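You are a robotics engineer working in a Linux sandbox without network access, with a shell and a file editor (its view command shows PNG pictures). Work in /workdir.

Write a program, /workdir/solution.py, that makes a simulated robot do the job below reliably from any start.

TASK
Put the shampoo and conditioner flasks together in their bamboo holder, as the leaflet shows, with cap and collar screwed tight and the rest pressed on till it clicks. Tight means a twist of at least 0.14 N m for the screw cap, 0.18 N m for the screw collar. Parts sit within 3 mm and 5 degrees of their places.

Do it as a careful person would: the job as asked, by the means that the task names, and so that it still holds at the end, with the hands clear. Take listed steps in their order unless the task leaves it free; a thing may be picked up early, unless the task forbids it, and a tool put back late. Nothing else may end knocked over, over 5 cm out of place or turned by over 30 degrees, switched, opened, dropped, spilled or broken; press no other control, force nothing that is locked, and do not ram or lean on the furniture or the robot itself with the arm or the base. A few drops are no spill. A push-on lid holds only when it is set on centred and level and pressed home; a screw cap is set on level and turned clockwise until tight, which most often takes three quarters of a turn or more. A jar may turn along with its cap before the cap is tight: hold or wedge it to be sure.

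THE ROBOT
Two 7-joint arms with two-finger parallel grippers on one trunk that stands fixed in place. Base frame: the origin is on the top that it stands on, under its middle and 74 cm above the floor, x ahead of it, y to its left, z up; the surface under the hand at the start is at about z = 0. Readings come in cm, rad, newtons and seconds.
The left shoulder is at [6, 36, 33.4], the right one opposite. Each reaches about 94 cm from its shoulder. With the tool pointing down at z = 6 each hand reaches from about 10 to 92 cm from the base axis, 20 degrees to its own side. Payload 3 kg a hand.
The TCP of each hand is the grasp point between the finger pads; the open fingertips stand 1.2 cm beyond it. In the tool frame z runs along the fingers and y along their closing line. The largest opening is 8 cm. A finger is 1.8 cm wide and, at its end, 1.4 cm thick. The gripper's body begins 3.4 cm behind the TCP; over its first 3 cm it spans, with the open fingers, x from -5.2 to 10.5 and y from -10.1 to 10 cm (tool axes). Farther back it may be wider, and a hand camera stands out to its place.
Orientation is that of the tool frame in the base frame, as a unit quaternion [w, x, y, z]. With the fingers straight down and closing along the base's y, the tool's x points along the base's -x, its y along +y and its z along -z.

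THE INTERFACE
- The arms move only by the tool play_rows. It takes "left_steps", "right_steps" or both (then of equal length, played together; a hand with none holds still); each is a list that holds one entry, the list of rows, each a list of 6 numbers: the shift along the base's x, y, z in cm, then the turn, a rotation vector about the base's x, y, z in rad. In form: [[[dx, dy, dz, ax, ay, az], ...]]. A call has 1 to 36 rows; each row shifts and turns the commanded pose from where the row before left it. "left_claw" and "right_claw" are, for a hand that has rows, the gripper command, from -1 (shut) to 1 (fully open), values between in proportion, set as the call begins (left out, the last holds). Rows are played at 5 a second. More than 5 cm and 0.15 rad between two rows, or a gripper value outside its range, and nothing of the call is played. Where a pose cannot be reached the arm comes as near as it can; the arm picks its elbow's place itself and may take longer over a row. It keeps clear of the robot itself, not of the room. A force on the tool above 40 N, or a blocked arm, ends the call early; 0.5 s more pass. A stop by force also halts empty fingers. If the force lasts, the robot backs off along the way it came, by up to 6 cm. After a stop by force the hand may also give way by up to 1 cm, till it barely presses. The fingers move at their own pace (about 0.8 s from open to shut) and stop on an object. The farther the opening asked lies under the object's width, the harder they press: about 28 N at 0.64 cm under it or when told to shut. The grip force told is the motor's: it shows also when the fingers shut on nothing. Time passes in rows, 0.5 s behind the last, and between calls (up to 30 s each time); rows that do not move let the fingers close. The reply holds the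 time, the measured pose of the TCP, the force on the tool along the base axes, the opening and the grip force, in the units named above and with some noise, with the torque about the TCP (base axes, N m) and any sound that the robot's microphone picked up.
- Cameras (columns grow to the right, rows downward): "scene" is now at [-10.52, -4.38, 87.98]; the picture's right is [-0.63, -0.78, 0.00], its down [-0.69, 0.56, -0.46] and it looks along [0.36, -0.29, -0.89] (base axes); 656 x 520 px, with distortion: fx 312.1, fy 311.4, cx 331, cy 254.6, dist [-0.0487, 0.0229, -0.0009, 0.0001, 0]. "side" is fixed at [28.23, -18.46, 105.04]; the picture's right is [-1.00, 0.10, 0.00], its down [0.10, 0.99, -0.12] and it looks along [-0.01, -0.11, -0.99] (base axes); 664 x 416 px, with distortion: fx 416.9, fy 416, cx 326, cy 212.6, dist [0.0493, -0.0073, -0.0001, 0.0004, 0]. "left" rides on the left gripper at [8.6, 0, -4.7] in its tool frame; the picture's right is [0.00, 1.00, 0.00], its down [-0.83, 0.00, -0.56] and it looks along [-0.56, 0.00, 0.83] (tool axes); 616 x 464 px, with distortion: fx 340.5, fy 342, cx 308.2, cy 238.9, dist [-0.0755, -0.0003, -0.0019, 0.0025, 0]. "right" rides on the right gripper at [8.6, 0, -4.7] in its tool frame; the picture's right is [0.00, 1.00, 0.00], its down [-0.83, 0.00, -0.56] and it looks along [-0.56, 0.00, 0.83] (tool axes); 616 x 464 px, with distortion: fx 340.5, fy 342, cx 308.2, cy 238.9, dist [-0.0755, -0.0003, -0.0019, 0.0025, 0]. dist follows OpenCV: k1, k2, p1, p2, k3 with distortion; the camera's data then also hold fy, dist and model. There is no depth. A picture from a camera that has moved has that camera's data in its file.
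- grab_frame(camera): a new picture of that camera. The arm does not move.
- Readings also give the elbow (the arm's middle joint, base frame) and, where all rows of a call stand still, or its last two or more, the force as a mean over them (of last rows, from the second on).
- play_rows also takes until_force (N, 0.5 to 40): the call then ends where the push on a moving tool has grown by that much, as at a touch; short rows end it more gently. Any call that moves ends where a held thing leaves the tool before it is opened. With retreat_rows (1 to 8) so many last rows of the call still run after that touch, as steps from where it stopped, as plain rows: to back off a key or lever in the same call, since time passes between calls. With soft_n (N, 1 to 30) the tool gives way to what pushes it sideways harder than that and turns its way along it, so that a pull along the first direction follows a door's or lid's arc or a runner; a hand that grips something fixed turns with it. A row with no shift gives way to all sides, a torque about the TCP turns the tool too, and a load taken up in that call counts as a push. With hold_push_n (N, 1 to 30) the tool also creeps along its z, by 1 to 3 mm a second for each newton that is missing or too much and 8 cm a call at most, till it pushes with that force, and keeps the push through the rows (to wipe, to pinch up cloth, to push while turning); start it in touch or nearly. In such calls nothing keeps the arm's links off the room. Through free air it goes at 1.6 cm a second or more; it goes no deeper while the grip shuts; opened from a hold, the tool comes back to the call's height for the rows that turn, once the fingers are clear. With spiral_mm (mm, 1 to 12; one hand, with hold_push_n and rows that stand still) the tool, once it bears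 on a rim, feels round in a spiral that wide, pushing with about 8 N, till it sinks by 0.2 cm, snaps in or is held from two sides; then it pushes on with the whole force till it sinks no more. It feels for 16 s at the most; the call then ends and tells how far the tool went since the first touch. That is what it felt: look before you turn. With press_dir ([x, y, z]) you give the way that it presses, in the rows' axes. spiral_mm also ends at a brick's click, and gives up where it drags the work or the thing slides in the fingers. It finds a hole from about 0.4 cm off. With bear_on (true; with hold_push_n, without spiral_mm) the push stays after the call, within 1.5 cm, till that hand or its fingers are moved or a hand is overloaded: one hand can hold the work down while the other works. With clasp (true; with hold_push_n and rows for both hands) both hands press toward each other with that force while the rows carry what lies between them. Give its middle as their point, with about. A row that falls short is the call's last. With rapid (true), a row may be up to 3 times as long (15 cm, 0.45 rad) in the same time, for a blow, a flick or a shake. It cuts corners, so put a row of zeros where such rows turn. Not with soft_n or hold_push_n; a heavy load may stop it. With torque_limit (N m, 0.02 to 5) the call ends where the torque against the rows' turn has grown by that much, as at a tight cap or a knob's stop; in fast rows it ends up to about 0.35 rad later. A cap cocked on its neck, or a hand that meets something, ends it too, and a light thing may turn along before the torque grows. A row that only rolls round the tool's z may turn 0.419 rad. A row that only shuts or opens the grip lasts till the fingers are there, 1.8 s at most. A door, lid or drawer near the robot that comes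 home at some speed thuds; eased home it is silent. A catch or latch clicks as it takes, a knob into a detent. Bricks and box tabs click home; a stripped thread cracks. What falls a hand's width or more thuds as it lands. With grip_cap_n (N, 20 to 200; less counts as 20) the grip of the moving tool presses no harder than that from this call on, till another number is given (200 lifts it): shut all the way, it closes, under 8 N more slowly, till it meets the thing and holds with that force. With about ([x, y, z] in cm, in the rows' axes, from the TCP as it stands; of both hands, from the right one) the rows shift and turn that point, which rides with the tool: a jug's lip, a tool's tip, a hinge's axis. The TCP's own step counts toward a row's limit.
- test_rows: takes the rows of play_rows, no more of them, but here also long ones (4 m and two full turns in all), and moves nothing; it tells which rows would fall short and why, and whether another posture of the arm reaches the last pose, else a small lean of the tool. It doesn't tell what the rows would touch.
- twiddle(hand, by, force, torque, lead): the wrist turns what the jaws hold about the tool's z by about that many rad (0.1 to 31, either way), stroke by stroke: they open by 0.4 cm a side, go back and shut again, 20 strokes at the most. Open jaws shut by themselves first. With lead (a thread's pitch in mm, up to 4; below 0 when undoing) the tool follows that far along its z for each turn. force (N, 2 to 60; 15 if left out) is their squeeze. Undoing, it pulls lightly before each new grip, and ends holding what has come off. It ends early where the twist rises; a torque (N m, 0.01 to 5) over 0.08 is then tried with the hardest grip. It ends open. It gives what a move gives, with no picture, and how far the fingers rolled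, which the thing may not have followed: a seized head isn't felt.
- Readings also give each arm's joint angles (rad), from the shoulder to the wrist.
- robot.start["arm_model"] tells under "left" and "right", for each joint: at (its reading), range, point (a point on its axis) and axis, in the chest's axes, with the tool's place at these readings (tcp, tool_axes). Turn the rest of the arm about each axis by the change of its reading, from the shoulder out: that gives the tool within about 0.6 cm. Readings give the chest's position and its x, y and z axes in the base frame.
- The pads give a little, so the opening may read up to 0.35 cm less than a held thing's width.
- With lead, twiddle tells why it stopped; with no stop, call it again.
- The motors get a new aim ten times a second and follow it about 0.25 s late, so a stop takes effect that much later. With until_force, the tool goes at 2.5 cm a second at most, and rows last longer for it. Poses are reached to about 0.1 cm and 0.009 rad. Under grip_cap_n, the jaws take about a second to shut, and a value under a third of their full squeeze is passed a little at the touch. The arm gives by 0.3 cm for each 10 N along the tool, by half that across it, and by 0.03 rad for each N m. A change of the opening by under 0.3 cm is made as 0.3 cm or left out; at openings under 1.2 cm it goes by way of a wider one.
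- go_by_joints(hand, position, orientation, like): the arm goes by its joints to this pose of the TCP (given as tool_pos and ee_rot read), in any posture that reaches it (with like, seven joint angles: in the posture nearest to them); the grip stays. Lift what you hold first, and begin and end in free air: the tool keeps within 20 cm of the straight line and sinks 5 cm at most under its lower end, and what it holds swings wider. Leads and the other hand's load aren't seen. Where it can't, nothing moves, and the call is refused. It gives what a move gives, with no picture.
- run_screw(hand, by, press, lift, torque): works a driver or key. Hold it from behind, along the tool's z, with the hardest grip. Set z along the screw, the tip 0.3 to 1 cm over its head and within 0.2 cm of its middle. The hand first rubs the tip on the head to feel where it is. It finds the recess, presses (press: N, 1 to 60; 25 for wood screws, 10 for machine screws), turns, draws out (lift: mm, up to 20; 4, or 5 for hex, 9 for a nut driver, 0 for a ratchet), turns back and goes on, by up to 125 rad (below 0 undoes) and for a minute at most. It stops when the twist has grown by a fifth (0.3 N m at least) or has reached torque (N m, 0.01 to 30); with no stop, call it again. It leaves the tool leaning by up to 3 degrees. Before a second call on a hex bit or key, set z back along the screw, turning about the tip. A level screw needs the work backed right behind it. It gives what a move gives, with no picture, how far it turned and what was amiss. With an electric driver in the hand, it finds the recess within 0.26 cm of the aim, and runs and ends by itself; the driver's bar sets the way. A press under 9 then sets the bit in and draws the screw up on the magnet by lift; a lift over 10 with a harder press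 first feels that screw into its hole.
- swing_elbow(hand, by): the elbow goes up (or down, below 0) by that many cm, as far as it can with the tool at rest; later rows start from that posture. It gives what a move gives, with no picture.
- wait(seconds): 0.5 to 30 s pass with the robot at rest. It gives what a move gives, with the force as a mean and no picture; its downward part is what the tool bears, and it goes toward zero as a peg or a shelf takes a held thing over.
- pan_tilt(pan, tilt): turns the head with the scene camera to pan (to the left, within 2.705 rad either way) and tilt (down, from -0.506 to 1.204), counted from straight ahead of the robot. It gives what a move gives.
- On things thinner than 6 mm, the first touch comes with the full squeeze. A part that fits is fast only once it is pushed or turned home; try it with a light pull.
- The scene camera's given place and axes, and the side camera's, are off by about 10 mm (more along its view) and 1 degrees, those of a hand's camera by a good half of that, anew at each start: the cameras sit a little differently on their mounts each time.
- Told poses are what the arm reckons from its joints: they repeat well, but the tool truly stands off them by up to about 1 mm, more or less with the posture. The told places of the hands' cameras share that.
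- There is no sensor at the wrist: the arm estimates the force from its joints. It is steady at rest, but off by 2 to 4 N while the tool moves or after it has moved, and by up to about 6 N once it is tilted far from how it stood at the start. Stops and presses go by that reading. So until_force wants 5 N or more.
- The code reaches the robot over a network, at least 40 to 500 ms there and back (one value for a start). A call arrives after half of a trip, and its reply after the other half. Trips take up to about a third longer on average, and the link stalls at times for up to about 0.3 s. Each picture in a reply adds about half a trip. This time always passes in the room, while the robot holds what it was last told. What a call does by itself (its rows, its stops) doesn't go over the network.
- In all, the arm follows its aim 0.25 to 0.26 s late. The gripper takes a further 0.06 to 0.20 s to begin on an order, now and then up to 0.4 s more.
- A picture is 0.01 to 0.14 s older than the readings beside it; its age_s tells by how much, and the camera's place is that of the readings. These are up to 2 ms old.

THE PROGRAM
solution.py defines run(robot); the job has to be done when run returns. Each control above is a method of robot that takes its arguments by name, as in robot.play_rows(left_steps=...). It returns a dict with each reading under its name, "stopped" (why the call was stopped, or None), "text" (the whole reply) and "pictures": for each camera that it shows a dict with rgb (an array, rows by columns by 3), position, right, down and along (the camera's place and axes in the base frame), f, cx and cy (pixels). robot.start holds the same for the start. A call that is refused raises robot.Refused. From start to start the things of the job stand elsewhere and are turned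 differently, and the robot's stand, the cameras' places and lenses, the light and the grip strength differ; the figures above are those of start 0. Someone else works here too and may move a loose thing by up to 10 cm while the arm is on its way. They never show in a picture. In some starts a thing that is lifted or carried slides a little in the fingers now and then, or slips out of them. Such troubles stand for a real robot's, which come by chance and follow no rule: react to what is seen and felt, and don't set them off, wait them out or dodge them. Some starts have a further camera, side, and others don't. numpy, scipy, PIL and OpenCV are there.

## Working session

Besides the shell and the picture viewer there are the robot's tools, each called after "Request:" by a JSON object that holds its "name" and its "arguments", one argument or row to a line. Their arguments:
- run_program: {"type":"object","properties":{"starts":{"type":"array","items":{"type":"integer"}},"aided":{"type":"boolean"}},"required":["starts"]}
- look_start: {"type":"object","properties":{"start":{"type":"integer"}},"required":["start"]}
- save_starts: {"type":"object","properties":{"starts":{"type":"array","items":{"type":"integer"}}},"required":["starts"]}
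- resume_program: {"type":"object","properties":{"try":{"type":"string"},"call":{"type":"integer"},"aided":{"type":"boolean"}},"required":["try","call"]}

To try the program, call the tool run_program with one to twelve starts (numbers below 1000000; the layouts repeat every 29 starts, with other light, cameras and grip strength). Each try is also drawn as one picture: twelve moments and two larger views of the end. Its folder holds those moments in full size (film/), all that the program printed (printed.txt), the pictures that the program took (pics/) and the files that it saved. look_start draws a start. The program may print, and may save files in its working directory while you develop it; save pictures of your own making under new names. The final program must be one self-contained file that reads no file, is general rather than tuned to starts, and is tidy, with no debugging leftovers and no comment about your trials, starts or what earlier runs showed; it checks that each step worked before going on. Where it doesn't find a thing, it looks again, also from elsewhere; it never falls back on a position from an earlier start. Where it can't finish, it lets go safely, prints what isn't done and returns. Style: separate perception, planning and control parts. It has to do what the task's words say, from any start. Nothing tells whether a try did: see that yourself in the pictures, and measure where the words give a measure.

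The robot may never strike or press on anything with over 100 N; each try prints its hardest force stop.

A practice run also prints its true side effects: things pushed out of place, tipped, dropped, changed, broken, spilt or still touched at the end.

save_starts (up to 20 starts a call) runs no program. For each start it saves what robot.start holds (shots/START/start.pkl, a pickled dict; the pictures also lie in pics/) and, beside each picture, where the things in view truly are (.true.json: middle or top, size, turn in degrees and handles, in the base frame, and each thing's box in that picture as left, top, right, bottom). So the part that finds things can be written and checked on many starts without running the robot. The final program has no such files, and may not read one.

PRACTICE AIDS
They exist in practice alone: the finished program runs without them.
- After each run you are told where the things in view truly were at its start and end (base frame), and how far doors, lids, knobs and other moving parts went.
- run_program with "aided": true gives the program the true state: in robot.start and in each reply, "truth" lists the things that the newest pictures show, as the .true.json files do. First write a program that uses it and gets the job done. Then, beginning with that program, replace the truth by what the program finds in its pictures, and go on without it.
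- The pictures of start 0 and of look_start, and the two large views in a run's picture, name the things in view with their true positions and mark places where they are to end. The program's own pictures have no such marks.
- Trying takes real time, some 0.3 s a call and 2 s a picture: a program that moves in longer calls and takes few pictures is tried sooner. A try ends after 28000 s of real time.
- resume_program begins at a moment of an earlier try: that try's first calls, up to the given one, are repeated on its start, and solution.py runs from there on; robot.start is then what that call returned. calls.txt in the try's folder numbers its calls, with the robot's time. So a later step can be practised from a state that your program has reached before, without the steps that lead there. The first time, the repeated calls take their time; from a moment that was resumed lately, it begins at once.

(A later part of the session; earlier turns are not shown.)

```bash
cd /workdir/dev; cat k_job.py
```

```text
# --------------------------------------------------------------------------
# Control: the job
# --------------------------------------------------------------------------

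TRIES = 8
TOUCH = 7.0         # force that counts as a touch
PRESS = 30.0
THREAD_PITCH = 3.0  # mm
THREAD_RISE = 0.6   # a cap rests this far above its seat before it is turned
SEATED = 0.28       # a part this near its seat's height is home


class Job:
    def __init__(self, robot):
        self.arms, self.world = Arms(robot), World()
        self.eyes, self.planner = Eyes(self.world), None
        self.hand = None                    # the hand at work
        self.parked = {}                    # hand: posture
        self.bound_for = None               # the hand and posture last travelled to
        self.held, self.grasp = None, None
        self.done, self.clicked, self.tight = [], set(), set()

    # ---- getting about

    def spheres(self, hand):
        carrying = self.held and hand == self.hand
        return tool_spheres(self.arms.opening(hand), load_spheres(self.held, inverse(self.grasp.tool)) if carrying else None)

    def travel(self, hand, posture):
        solids = self.planner.solids([self.held]) + self.planner.unknown_solids()
        space, self.bound_for = Space(hand, solids, self.arms.joints(other_hand(hand))), (hand, posture)
        route = plan_route(space, self.arms.joints(hand), posture, self.spheres(hand))
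        if route is None:
            raise Blocked(f"no clear route for the {hand} arm")
        self.parked.pop(hand, None)
        for waypoint in route:
            if self.held and hand == self.hand:
                self.arms.glide(hand, waypoint)
                self.check_hold()
            else:
                self.arms.swing(hand, waypoint)

    def park(self, hand, posture):
        if hand not in self.parked:
            self.travel(hand, self.planner.ready(hand))
        self.travel(hand, posture)
        self.parked[hand] = posture

    def use(self, hand, work=None):
        """Makes this the hand at work, with the other arm out of the way of the work."""
        idle = other_hand(hand)
        posture = self.planner.parked(idle, work)
        if idle not in self.parked or (posture is not self.planner.parked(idle) and (posture != self.parked[idle]).any()):
            self.park(idle, posture)
        self.hand = hand
        if hand in self.parked:
            self.travel(hand, self.planner.ready(hand))

    def back_off(self, distance=APPROACH):
        self.arms.line(self.hand, backed(self.arms.tool(self.hand), distance))

    # ---- looking

    def see(self, camera=None):
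        camera = camera or self.hand
        picture = self.arms.picture(camera)
        if self.held:
            self.world.poses[self.held] = self.arms.tool(self.hand) @ inverse(self.grasp.tool)
        joints = {hand: self.arms.joints(hand) for hand in HANDS}
        return self.eyes.view(camera, picture, joints, None if camera == "scene" else self.arms.opening(camera))

    def look_at(self, target, distance, used):
        """A picture of a point from a side that none of the used tool poses had; None if there is no such view."""
        reach = self.planner.view(self.hand, target, distance, self.spheres(self.hand), used, self.arms.joints(self.hand))
        if reach is None:
            return None
        used.append(reach.tool)
        self.travel(self.hand, reach.posture)
        return self.see()

    def find_leaflet(self):
        """The leaflet tells on which side the wall is, so it is looked for before the arms swing."""
        pan, tilt = self.arms.state["head pan, tilt"]
        for turned in (0, 0.5, -0.5, 1.1, -1.1):
            if turned:
                self.arms.call("pan_tilt", pan=pan + turned, tilt=tilt - 0.1)
            if self.eyes.discover(self.see("scene"), [LEAFLET]):
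                return
        raise Failure("the leaflet is nowhere to be seen")

    def find_missing(self):
        """Looks about, from ever other places, until it is known where every thing is."""
        used, seen = [], []
        for _ in range(30):
            missing = self.world.missing(self.held)
            if not missing:
                return
            self.rise()
            target, distance = self.planner.search_spot(missing[0], seen)
            view = self.look_at(target, distance, used)
            seen.append((target, view))
            if view is not None:
                self.eyes.discover(view, missing)
            if len(seen) % 6 == 0 and not self.held:
                self.use(other_hand(self.hand))
        raise Failure(f"the {missing[0]} is nowhere to be seen")

    def rise(self):
        """Takes the hand up above whatever may stand unseen on the table."""
        tool = self.arms.tool(self.hand)
        lowest = (placed_spheres(tool, self.spheres(self.hand))[:, 2] - self.spheres(self.hand)[:, 3]).min()
        for target in (shifted(tool, (UNKNOWN_HEIGHT + 1 - lowest) * UP), backed(tool, 6)) if lowest < UNKNOWN_HEIGHT else ():
            way = follow(self.hand, self.arms.joints(self.hand), target)
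            if way is not None and self.planner.space(self.hand, [self.held]).full_gap(way, self.spheres(self.hand)).min() > 0.3:
                self.arms.line(self.hand, target)
                return

    def calibrate(self):
        """Finds how the working hand's camera sits on its mount, from views all round the holder."""
        views, used = [], []
        for distance in (38, 27, 33, 24, 30, 36):
            if len(views) >= 4 and self.eyes.calibrate(views):
                return
            view = self.look_at(middle_of(HOLDER, self.world.poses[HOLDER]), distance, used)
            if view is not None:
                self.eyes.review(view)
                views.append(view)
            if HOLDER in self.world.lost:
                raise Setback("the holder is not where it was")
        if not self.eyes.calibrate(views):
            raise Setback(f"the {self.hand} camera could not be calibrated")

    def prepare(self, hand, work=None):
        self.use(hand, work)
        if hand not in self.eyes.mounts:
            self.calibrate()
            return False
        return True

    def survey(self):
        self.arms.raise_both(12)
        self.find_leaflet()
        self.planner = Planner(self.world)
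        hand = min(HANDS, key=lambda hand: self.planner.sides[hand] != "wall")
        self.travel(hand, self.planner.ready(hand))
        self.use(hand)
        self.eyes.discover(self.see("scene"), [HOLDER])

    # ---- taking things up and putting them down

    def sight(self, name):
        """Measures where a thing is now. Plans no longer hold if it, or one near it, has been moved."""
        view, before = self.see(), self.world.poses[name]
        moved = self.eyes.review(view, name, self.held)
        gap = pose_gap(before, self.world.poses[name])
        return view, not moved and np.linalg.norm(gap[:3]) < 1.5 and np.linalg.norm(gap[3:]) < 0.25

    def take(self, transfer):
        """Closes the fingers on a thing."""
        name, hand, grasp, arms = transfer.name, self.hand, transfer.grasp, self.arms
        arms.grip(hand, grasp.opening)
        self.travel(hand, transfer.pick.posture)
        aim = transfer.pick.tool
        for last in (False, True):
            if not self.sight(name)[1]:
                if last:
                    self.back_off()
                raise Setback(f"things have moved about the {name}")
            T = self.world.poses[name]
            aim = (T if name == HOLDER else nearest_likeness(SHAPES[name], T, aim @ inverse(grasp.tool))) @ grasp.tool
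            if not last:
                arms.move(hand, backed(aim, APPROACH / 2))
                arms.move(hand, aim, 0.5, until_force=2 * TOUCH)
            elif np.linalg.norm(pose_gap(arms.tool(hand), aim)[:2]) > 0.1:
                arms.move(hand, aim, 0.5)
        arms.grip(hand, 0)
        if not 0.45 * min(grasp.span, 2) < arms.opening(hand) < grasp.span + 0.45:
            arms.grip(hand, grasp.opening)
            self.back_off()
            raise Setback(f"the {name} is not in the grip as it should be")
        self.held, self.grasp = name, grasp._replace(span=arms.opening(hand))

    def check_hold(self):
        if self.held and self.arms.opening(self.hand) < EMPTY:
            name, self.held = self.held, None
            self.world.lose(name, self.arms.tool(self.hand))
            raise Setback(f"the {name} slipped out of the fingers")

    def measure_hold(self, view):
        """Updates the grasp to how the part really sits in the fingers."""
        T = self.eyes.locate_held(view, self.held)
        if T is not None:
            self.grasp = self.grasp._replace(tool=inverse(T) @ view.tool)

    def aim_for(self, T):
        """The tool pose that brings the held part to pose T."""
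        now = self.arms.tool(self.hand) @ inverse(self.grasp.tool)
        return nearest_likeness(SHAPES[self.held], T, now) @ self.grasp.tool

    def release(self):
        self.arms.grip(self.hand, max(self.grasp.opening, self.arms.opening(self.hand) + 1))
        self.held = None

    def lift(self):
        tool = self.arms.tool(self.hand)
        self.arms.line(self.hand, shifted(tool, 0.8 * UP), 0.8)
        self.check_hold()
        self.arms.line(self.hand, lifted(tool), 2)
        self.check_hold()

    def put_down(self, spot=None):
        """Stands or lays the held part on a bare spot of the table."""
        name, hand = self.held, self.hand
        for _ in range(3):
            reach, landed = self.planner.put_down(hand, name, self.grasp, spot)
            self.travel(hand, reach.posture)
            view = self.see()
            self.measure_hold(view)
            if not self.eyes.review(view, None, name):
                break
            spot = None
        aim, landed = touch_down(name, self.grasp, reach.tool, landed)
        self.arms.move(hand, shifted(aim, 1.2 * UP), 2)
        self.arms.line(hand, shifted(aim, -0.3 * UP), 0.25, until_force=TOUCH - 1)
        self.check_hold()
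        self.world.put(name, landed)
        self.release()
        self.back_off()
        self.sight(name)

    def slide_holder(self, target):
        shift = target[:3, 3] - self.world.poses[HOLDER][:3, 3]
        tool = self.arms.tool(self.hand)
        self.arms.line(self.hand, shifted(tool, 0.5 * UP), 0.5)
        self.arms.line(self.hand, shifted(tool, shift + 0.5 * UP), 0.5, until_force=25)
        self.arms.line(self.hand, shifted(self.arms.tool(self.hand), -0.5 * UP), 0.25)
        self.world.put(HOLDER, self.arms.tool(self.hand) @ inverse(tool) @ self.world.poses[HOLDER])
        self.release()
        self.back_off()
        self.sight(HOLDER)

    # ---- fitting

    def height_over_seat(self, step):
        return (self.arms.tool(self.hand) @ inverse(self.grasp.tool))[2, 3] - self.world.seat(step)[2, 3]

    def hover(self, step):
        """Brings the held part over its seat and measures both; tells whether that is in reach."""
        self.use(self.hand, self.world.seat(step)[:3, 3])
        for _ in range(4):
            self.find_missing()
            reach = self.planner.place(self.hand, step, self.grasp)
            if reach is None:
                return False
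            self.travel(self.hand, reach.posture)
            for _ in range(3):
                view, unmoved = self.sight(step.base)
                if not unmoved:
                    break
                self.measure_hold(view)
                above = shifted(self.aim_for(self.world.seat(step)), (self.world.free_height(step) + HOVER / 2) * UP)
                gap = pose_gap(self.arms.tool(self.hand), above)
                if np.linalg.norm(gap[3:]) > 0.35:
                    break
                self.arms.align(self.hand, above)
                self.check_hold()
                if np.linalg.norm(gap[:2]) < 0.25 and np.linalg.norm(gap[3:]) < 0.05:
                    return True
        return False

    def insert(self, step, feel):
        """Lowers the held part onto its seat and presses it on; tells whether it went in."""
        arms, hand, clicks = self.arms, self.hand, self.arms.clicks
        limit = {"set": 0.5, "press": 0.4, "screw": THREAD_RISE + 0.4}[step.fixing]
        arms.line(hand, shifted(self.aim_for(self.world.seat(step)), -0.5 * UP), 0.35, until_force=TOUCH)
        self.check_hold()
        if feel and self.height_over_seat(step) > limit:
            arms.push_down(hand, 10, spiral_mm=4)
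        if step.fixing == "press":
            arms.push_down(hand, PRESS)
        elif self.height_over_seat(step) > limit:
            arms.push_down(hand, 10)
        self.check_hold()
        if arms.clicks > clicks:
            self.clicked.add(step.name)
        return step.name in self.clicked or self.height_over_seat(step) < limit

    def fit(self, step):
        """Puts the held part on its seat and lets go of it."""
        for attempt in range(3):
            if not self.hover(step):
                break
            above = self.arms.tool(self.hand)
            if self.insert(step, feel=attempt > 0):
                self.release()
                self.world.fix(step)
                if step.fixing == "screw":
                    self.screw(step)
                self.back_off()
                return
            self.arms.line(self.hand, shifted(self.arms.tool(self.hand), (above[2, 3] + 1 - self.arms.tool(self.hand)[2, 3]) * UP), 1)
        raise Setback(f"the {step.name} did not go on")

    def screw(self, step, rise=THREAD_RISE):
        """Turns a cap that lies on its thread, between the open fingers, until it is tight."""
        for _ in range(3):
            upright = self.world.seat(step) @ pose([0, 0, step.grip + rise], tool_down(0))
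            heading = heading_of(self.arms.tool(self.hand)) - heading_of(upright)
            self.arms.align(self.hand, pose(upright[:3, 3], yawed(heading) @ upright[:3, :3]))
            reply = self.arms.call("twiddle", hand=self.hand, by=15, force=20, torque=step.twist, lead=THREAD_PITCH)
            if "rose to the torque" in (reply["stopped"] or ""):
                self.tight.add(step.name)
                return
            rise = THREAD_RISE / 2

    def return_to(self, step, reach, opening):
        if reach is None:
            raise Failure(f"the {step.name} is out of reach on its seat")
        self.arms.grip(self.hand, opening)
        self.travel(self.hand, reach.posture)
        if not self.sight(step.base)[1]:
            raise Setback(f"things have moved about the {step.base}")

    def press_again(self, step):
        """Presses a seated part home with the shut fingertips."""
        reach = self.planner.press(self.hand, step, self.arms.joints(self.hand))
        before, clicks = self.world.seat(step), self.arms.clicks
        self.return_to(step, reach, 0)
        top = shifted(reach.tool, (self.world.seat(step) - before)[:3, 3])
        self.arms.move(self.hand, backed(top, 1.5))
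        self.arms.line(self.hand, backed(top, -0.5), 0.3, until_force=TOUCH)
        self.arms.push_down(self.hand, PRESS)
        if self.arms.clicks == clicks:
            self.arms.line(self.hand, backed(self.arms.tool(self.hand), -0.5), 0.05, until_force=5)
        if self.arms.clicks > clicks:
            self.clicked.add(step.name)
        self.back_off()
        self.arms.grip(self.hand, WIDEST)

    def screw_again(self, step, rise):
        """Takes hold of a cap once more; one that stopped too high is eased back before it is turned on."""
        grasp = fitting_grasps(step)[0]
        reach = self.planner.place(self.hand, step, grasp)
        self.return_to(step, reach, grasp.opening)
        aim = pose(self.world.seat(step)[:3, 3] + (step.grip + rise) * UP, reach.tool[:3, :3])
        self.arms.move(self.hand, backed(aim, 4))
        self.arms.move(self.hand, aim, 0.5, until_force=2 * TOUCH)
        if step.name in self.tight:
            self.tight.remove(step.name)
            self.arms.call("twiddle", hand=self.hand, by=-3, force=20)
            self.arms.grip(self.hand, grasp.opening)
        self.screw(step, rise)
        self.back_off()

    def confirm(self, step):
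        """Looks whether a part is home, and presses or turns it again if it is not."""
        used = []
        for attempt in range(4):
            rise = self.eyes.rise_on_seat(self.see(), step)
            for distance in (22, 26) if rise is None else ():
                view = self.look_at(self.world.seat(step)[:3, 3], distance, used)
                rise = rise if rise is not None or view is None else self.eyes.rise_on_seat(view, step)
            if rise is None:
                self.world.lose(step.name, self.world.seat(step))
                raise Setback(f"the {step.name} is not on its seat")
            fast = {"set": True, "press": step.name in self.clicked or attempt > 0, "screw": step.name in self.tight}
            if fast[step.fixing] and (rise < SEATED or (step.name in self.clicked and rise < 2 * SEATED)):
                self.done.append(step.name)
                return
            if step.fixing == "screw":
                self.screw_again(step, min(rise, 2 * THREAD_RISE))
            else:
                self.press_again(step)
        raise Failure(f"the {step.name} does not go home")

    # ---- the whole

    def carry_out(self, transfer):
        if not self.prepare(transfer.hand, self.world.poses[transfer.name][:3, 3]):
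            return
        self.take(transfer)
        if transfer.name == HOLDER:
            self.slide_holder(transfer.spot)
            return
        self.lift()
        if transfer.spot is None:
            self.fit(next(step for step in STEPS if step.name == transfer.name))
        else:
            self.put_down(transfer.spot)

    def advance(self, step):
        """Does the next thing that a step needs."""
        if self.held:
            self.put_down()
        if self.hand not in self.eyes.mounts and HOLDER not in self.world.missing():
            self.calibrate()
        self.find_missing()
        if step.name in self.world.bases:
            self.confirm(step)
            return
        move = None if self.world.bases else self.planner.early_move(self.hand)
        move = move or self.planner.transfer(step, self.hand)
        if move is None:
            raise Failure(f"there is no way to bring the {step.name} to its seat")
        self.carry_out(move)

    def work(self):
        self.survey()
        for step in STEPS:
            setbacks = 0
            for _ in range(3 * TRIES):
                try:
                    self.advance(step)
                except Setback as setback:
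                    setbacks += 1
                    print(f"{step.name}: {setback}")
                    if isinstance(setback, Blocked):
                        self.planner.shunned[self.bound_for[0]].append(self.bound_for[1])
                    with contextlib.suppress(Setback):
                        self.check_hold()
                if step.name in self.done or setbacks == TRIES:
                    break
            if step.name not in self.done:
                raise Failure(f"the {step.name} could not be fitted")

    def withdraw(self):
        """Puts down what is held and takes the hand clear of the work."""
        if self.held:
            with contextlib.suppress(Setback, Failure, self.arms.robot.Refused):
                self.put_down()
        if self.held:
            self.arms.line(self.hand, shifted(self.arms.tool(self.hand), -40 * UP), 0.5, until_force=TOUCH)
            self.release()
            self.back_off()
        if self.hand:
            with contextlib.suppress(Setback):
                self.travel(self.hand, self.planner.ready(self.hand))


def run(robot):
    job = Job(robot)
    try:
        job.work()
    except (Failure, Setback, robot.Refused) as problem:
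        print(f"Stopped: {problem}.")
    job.withdraw()
    left = [step.name for step in STEPS if step.name not in job.done]
    print("Not done: " + ", ".join(left) if left else "Both flasks are put together in their holder.")
```

```bash
cd /workdir/dev; cat k_eyes.py; cat x_eyes.py x_log.py
```

```text
# --------------------------------------------------------------------------
# Perception: keeping what is known of the things up to date
# --------------------------------------------------------------------------

FOUND = 0.95        # least merit of a thing that is newly found
PRESENT = 0.6       # least merit of one that is where it was expected
MOVED = 1.5         # a thing this far off its place has been moved


class Eyes:
    def __init__(self, world):
        self.world, self.mounts, self.casts = world, {}, {}
        self.vouched = set()    # things that were missed in one picture, and then found at the same place

    def view(self, camera, picture, joints, tool, opening):
        view = View(camera, picture, joints, tool, opening, self.mounts.get(camera, np.eye(4)))
        casts = self.casts.setdefault(camera, [])
        casts += [cast for cast in [view.cast()] if cast is not None]
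        view.classify(np.median(casts, 0) if casts else np.zeros(3))
        view.things = self.standing()
        return view

    def standing(self, *without):
        """The poses of the things whose places are known."""
        gone = [*self.world.lost, *without]
        gone += [part for name in gone for part in self.world.carried_by(name)]
        return {name: T for name, T in self.world.poses.items() if name not in gone}

    def riders(self, name):
        return {part: inverse(self.world.poses[name]) @ self.world.poses[part] for part in self.world.carried_by(name)}

    def error(self, view, T):
        """How far off a place may be that is read from this picture."""
        distance = np.linalg.norm(T[:3, 3] - view.eye)
        return 0.05 + 0.005 * distance if view.camera in self.mounts else 0.4 + 0.018 * distance

    def calibrate(self, views):
        """Finds how a hand's camera sits on its mount from pictures of the holder; tells whether that worked."""
        things = {name: self.world.poses[name] for name in [HOLDER] + self.world.carried_by(HOLDER)}
        mount, poses, doubt = mount_fit(views, things) if len(views) > 2 else (None, None, MOUNT_DOUBT)
        good = (doubt < MOUNT_DOUBT / 6).all() and sum(
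            matched(view, HOLDER, poses[HOLDER], self.standing(HOLDER)).merit > PRESENT for view in views) > 2
        if good:
            self.mounts[views[0].camera] = mount
            self.world.put(HOLDER, poses[HOLDER], 0.15)
            for view in views:
                self.review(view)
        return good

    # ---- things on the table

    def search(self, view, name):
        """The best match of a thing anywhere on the table, if it is good enough."""
        least, seen = (0.7 * FOUND, 0.5) if name == LEAFLET else (FOUND, 0.5 if name == HOLDER else 0.7)
        found = detections(view, name, self.standing(name), self.riders(name))
        return next((match for match in found if match.merit > least and match.seen > seen), None)

    def discover(self, view, names):
        """Looks for things whose places are not known, the big ones first; lists those that it finds."""
        found = []
        for name in sorted(names, key=lambda name: -MODELS[name].radius):
            match = self.search(view, name)
            if match is not None:
                if name in self.world.lost and apart(name, match.pose, self.world.poses[name]) < MOVED:
                    self.vouched.add(name)
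                self.world.put(name, match.pose, self.error(view, match.pose))
                found.append(name)
        view.things = self.standing()
        return found

    def tracked(self, view, name, T, freedom, pivot=None):
        """The match of a thing, with what sits on it, near a pose."""
        group = {name: T, **{part: T @ X for part, X in self.riders(name).items()}}
        others = self.standing(name)
        motion = fitted(view, group, others, middle_of(name, T) if pivot is None else pivot, freedom)[0]
        return matched(view, name, motion @ T, {**others, **{part: motion @ X for part, X in group.items() if part != name}})

    def check(self, view, name, wanted, strict):
        """Looks whether a thing is still at its place; one that is wanted is measured afresh."""
        T, doubt = self.world.poses[name], self.world.doubts[name]
        if not wanted and not view.shows(apply(T, MODELS[name].patches.points[:40]), self.standing(name)).mean() > 0.4:
            return True
        slack = math.hypot(doubt, self.error(view, T)) + (0.3 if wanted else 0.1)
        match = self.tracked(view, name, T, on_table(slack, min(0.15, slack / MODELS[name].radius)))
        absent = match.merit < PRESENT and (strict or (match.seen > 0.7 and match.fill < 0.2 and view.scale(T[:3, 3]) > 6))
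        closer = self.error(view, T) < 0.8 * doubt and match.seen > 0.7
        rival = self.search(view, name) if absent or strict or (closer and match.merit < 1.5 * FOUND) else None
        if rival is not None and rival.merit > match.merit + 0.15:
            self.vouched.discard(name)
            self.world.put(name, rival.pose, self.error(view, rival.pose))
            return apart(name, rival.pose, T) < MOVED + 2 * doubt
        if absent and name not in self.vouched:
            self.world.lose(name)
            return False
        if match.merit > PRESENT and (wanted or closer):
            self.world.put(name, match.pose, self.error(view, T))
        return True

    def refine_leaflet(self, view):
        T, doubt = self.world.poses[LEAFLET], self.world.doubts[LEAFLET]
        if doubt > 0.6 and view.camera in self.mounts:
            motion, left = fitted(view, {LEAFLET: T}, self.standing(LEAFLET), T[:3, 3], on_table(doubt, doubt / 80))
            outline = view.outline({LEAFLET: motion @ T}, self.standing(LEAFLET))
            if left.max() < 0.25 and np.average(view.agreement(outline, 1.2)[1], weights=outline.lengths) > 0.5:
                self.world.put(LEAFLET, motion @ T, 0.5)

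    def review(self, view, subject=None, held=None, strict=False):
        """Checks the things against a picture and measures the subject; lists those that are not where they were.
        With strict, the subject counts as gone unless the picture shows it."""
        names = [HOLDER] + [step.name for step in self.world.loose() if step.name != held]
        moved = [name for name in sorted(names, key=lambda name: -MODELS[name].radius) if name in self.standing()
                 and not self.check(view, name, name == subject, strict and name == subject)]
        if subject in self.world.bases and HOLDER not in self.world.lost:
            self.measure_flask(view, subject)
        self.refine_leaflet(view)
        self.discover(view, [name for name in self.world.missing(held) if name not in moved])
        return moved

    # ---- things in the hand and on their seats

    def measure_flask(self, view, name):
        """Measures a flask that stands in the holder, where it has a little play."""
        seat = self.world.seat(step_of(name))
        seat = seat if name not in self.world.poses else nearest_likeness(SHAPES[name], seat, self.world.poses[name])
        match = self.tracked(view, name, seat, np.diag([0.15, 0.15, 0.04, 0.01, 0.01, 0.02]), seat[:3, 3])
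        if match.merit > PRESENT / 2:
            self.world.put(name, match.pose)
        return match

    def locate_held(self, view, name):
        """The pose of the part in the fingers, between which it may have slid or turned; None if it is not made out."""
        T, (x, y, z) = self.world.poses[name], view.tool[:3, :3].T
        twist = 0.1 * abs(T[:3, 0] @ y) + 0.01
        freedom = np.array([[*0.3 * x, 0, 0, 0], [*0.05 * y, 0, 0, 0], [*0.3 * z, 0, 0, 0],
                            [0, 0, 0, *0.1 * y], [0, 0, 0, *0.015 * np.cross(y, T[:3, 2])], [0, 0, 0, *twist * T[:3, 2]]])
        match = self.tracked(view, name, T, freedom, view.tool[:3, 3])
        return match

    def rise_on_seat(self, view, step):
        """How far a part stands above its place on its base; None if the picture does not show it there."""
        world, name = self.world, step.name
        del world.bases[name]
        self.check(view, HOLDER, step.base == HOLDER, False)
        if step.base != HOLDER:
            self.measure_flask(view, step.base)
        world.fix(step)
        seat, play = world.seat(step), 0.15 if step.base == HOLDER else 0.06
        match = self.tracked(view, name, seat, np.diag([play, play, 0.6, 0.03, 0.03, 0.03]))
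        return match, (middle_of(name, match.pose) - middle_of(name, seat))[2]


import pickle
class View:
    def coverage(s,P): return 1.0*(np.linalg.norm(P-s.spot,axis=1)<20)
class Eyes:
    """truth-based stand-in"""
    def __init__(s,world): s.world=world; s.mounts={}; s.log=[]
    def view(s,camera,picture,joints,opening):
        v=View(); v.camera=camera; t=LAST['reply'].get('truth') or []; t=t['things'] if isinstance(t,dict) else t
        v.truth={a['name']:a for a in t}; v.joints=joints; v.opening=opening
        p,a=np.array(picture['position']),np.array(picture['along']); v.spot=p-a*p[2]/a[2]
        C=pose(p,np.c_[picture['right'],picture['down'],picture['along']])
        v.tool=None if camera=='scene' else LAST['job'].arms.tool(camera)
        v.rec=dict(camera=camera,picture=picture,joints=joints,opening=opening,tool=v.tool,truth=v.truth,poses=dict(s.world.poses),bases=dict(s.world.bases),held=LAST['job'].held,asked=[],call=LAST['n'])
        s.log.append(v.rec); return v
    def true(s,t,like=None):
        if 'T' in t: return t['T'].copy() if like is None else nearest_likeness(SHAPES[t['name']],t['T'],like)
        n=t['name']; R=yawed(math.radians(t['yaw']))
        if n in(HOLDER,LEAFLET): return pose(t['centre'][:2]+[0],R)
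        if t['tilt']>45: R=R@turn([math.radians(t['tilt'])*(-1 if n==SHAMPOO else 1),0,0])
        T=pose(t['centre'],R)@pose([0,0,-SHAPES[n].height/2])
        if t['tilt']<3 and T[2,3]<.2: T[2,3]=0
        return T if like is None else nearest_likeness(SHAPES[n],T,like)
    def discover(s,v,names):
        v.rec['asked'].append(('discover',list(names)))
        found=[n for n in names if n in v.truth]
        for n in found: s.world.put(n,s.true(v.truth[n]))
        return found
    def review(s,v,subject=None,held=None):
        v.rec['asked'].append(('review',subject)); moved=[]
        for n,t in v.truth.items():
            if n==held or (n in s.world.bases and n!=subject): continue
            if n in s.world.missing(): s.world.put(n,s.true(t)); continue
            old=s.world.poses[n]; T=s.true(t,old if n in SHAPES else None); g=pose_gap(old,T)
            if np.linalg.norm(g[:3])>1.5 and n!=subject: moved.append(n); print('MOVED',n,g.round(1))
            if n==subject or n in moved: s.world.put(n,T)
        if subject and subject not in v.truth: print('   subject not in truth',subject)
        return moved
    def calibrate(s,views):
        views[-1].rec['asked'].append(('calibrate',[v.rec['call'] for v in views])); s.mounts[views[0].camera]=np.eye(4); return True
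    def locate_held(s,v,name):
        v.rec['asked'].append(('held',name))
        if name not in v.truth: return None
        T=s.world.poses[name]; d=np.array(v.truth[name]['centre'])-middle_of(name,T); print('   in hand',name,(v.tool[:3,:3].T@d).round(2),v.truth[name]['tilt'],round(math.degrees(tilt_of(T))))
        return shifted(T,d)
    def rise_on_seat(s,v,step):
        v.rec['asked'].append(('rise',step.name))
        if step.name not in v.truth: return None
        t=v.truth[step.name]; d=s.true(t)[:3,3]-s.world.seat(step)[:3,3]; print('   on seat',step.name,d.round(2),t['tilt'],t['yaw'],t['foot_top_z'])
        return None if np.linalg.norm(d[:2])>1 else d[2]


import pickle,time,traceback
LAST={'n':0}
def _dump(o,f):
    import json
    def enc(x):
        if isinstance(x,np.ndarray): return int(x.sum()) if x.ndim==3 else x.round(4).tolist()
        if isinstance(x,np.generic): return x.item()
        return str(x)
    json.dump(o,open(f,'w'),default=enc)
def _brief(r,h):
    extra=[l for l in r['text'].split('\n') if not l.startswith(('left','right','chest','head ','head,','t:','stopped','truth','stops so far'))]
    return f"t={r['t']} p={r[h+'_tool_pos']} F={r[h+'_ft_force']} o={r[h+'_opening']} {re.sub(r' .(left|right) hand.: the force on the tool changed.*',' TOUCH',r['stopped'] or '')[:150]} {str(extra)[:200] if extra else ''}"
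class Logged:
    def __init__(s,robot): s.r=robot; s.start=robot.start; s.Refused=robot.Refused; s.log=[('start',{},robot.start)]
    def __getattr__(s,name):
        def f(**k):
            LAST['n']+=1
            try: r=getattr(s.r,name)(**k)
            except s.Refused as e:
                s.log.append((name,k,str(e))); print(f"  #{LAST['n']} {name} REFUSED {e}"); raise
            s.log.append((name,k,r)); LAST['reply']=r
            h=k.get('hand') or ('left' if 'left_steps' in k else 'right')
            opts={a:b for a,b in k.items() if a in('until_force','hold_push_n','spiral_mm','by')}
            if 'left_tool_pos' in r and (opts or r['stopped'] or 'heard' in r['text'] or 'short' in r['text'].split('truth')[0]): print(f"  #{LAST['n']} {name} {h} {opts} {_brief(r,h)}")
            return r
        return f
def _trace(cls,names):
    for n in names:
        def wrap(f,n=n):
            def g(self,*a,**k):
                d=''
                if a and isinstance(a[0],Transfer): d=f"{a[0].name} {a[0].hand} cost {a[0].cost:.1f} lean {math.degrees(math.acos(min(1,-a[0].pick.tool[2,2]))):.0f} at {a[0].pick.tool[:3,3].round(1)} spot {None if a[0].spot is None else a[0].spot[:3,3].round(1)}"
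                elif a and isinstance(a[0],Step): d=a[0].name
                LAST['job']=self; print(f"#{LAST['n']} t={self.arms.state['t']} {n} {d}")
                return f(self,*a,**k)
            return g
        setattr(cls,n,wrap(getattr(cls,n)))
_trace(Job,'survey calibrate carry_out put_down fit confirm press_again screw_again withdraw look_at'.split())
_run=run
def run(robot):
    L=Logged(robot); t0=time.process_time()
    try: _run(L)
    except Exception: traceback.print_exc(file=__import__('sys').stdout)
    finally:
        print('cpu',round(time.process_time()-t0),'robot time',LAST['job'].arms.state['t'])
        if getattr(robot,'offline',False) is not True:
            _dump([(n,k,r if isinstance(r,str) else {a:b for a,b in r.items() if a not in('pictures','truth','text','arm_model')}) for n,k,r in L.log],'calls.json')
            _dump(getattr(LAST['job'].eyes,'log',[]),'views.json')
```

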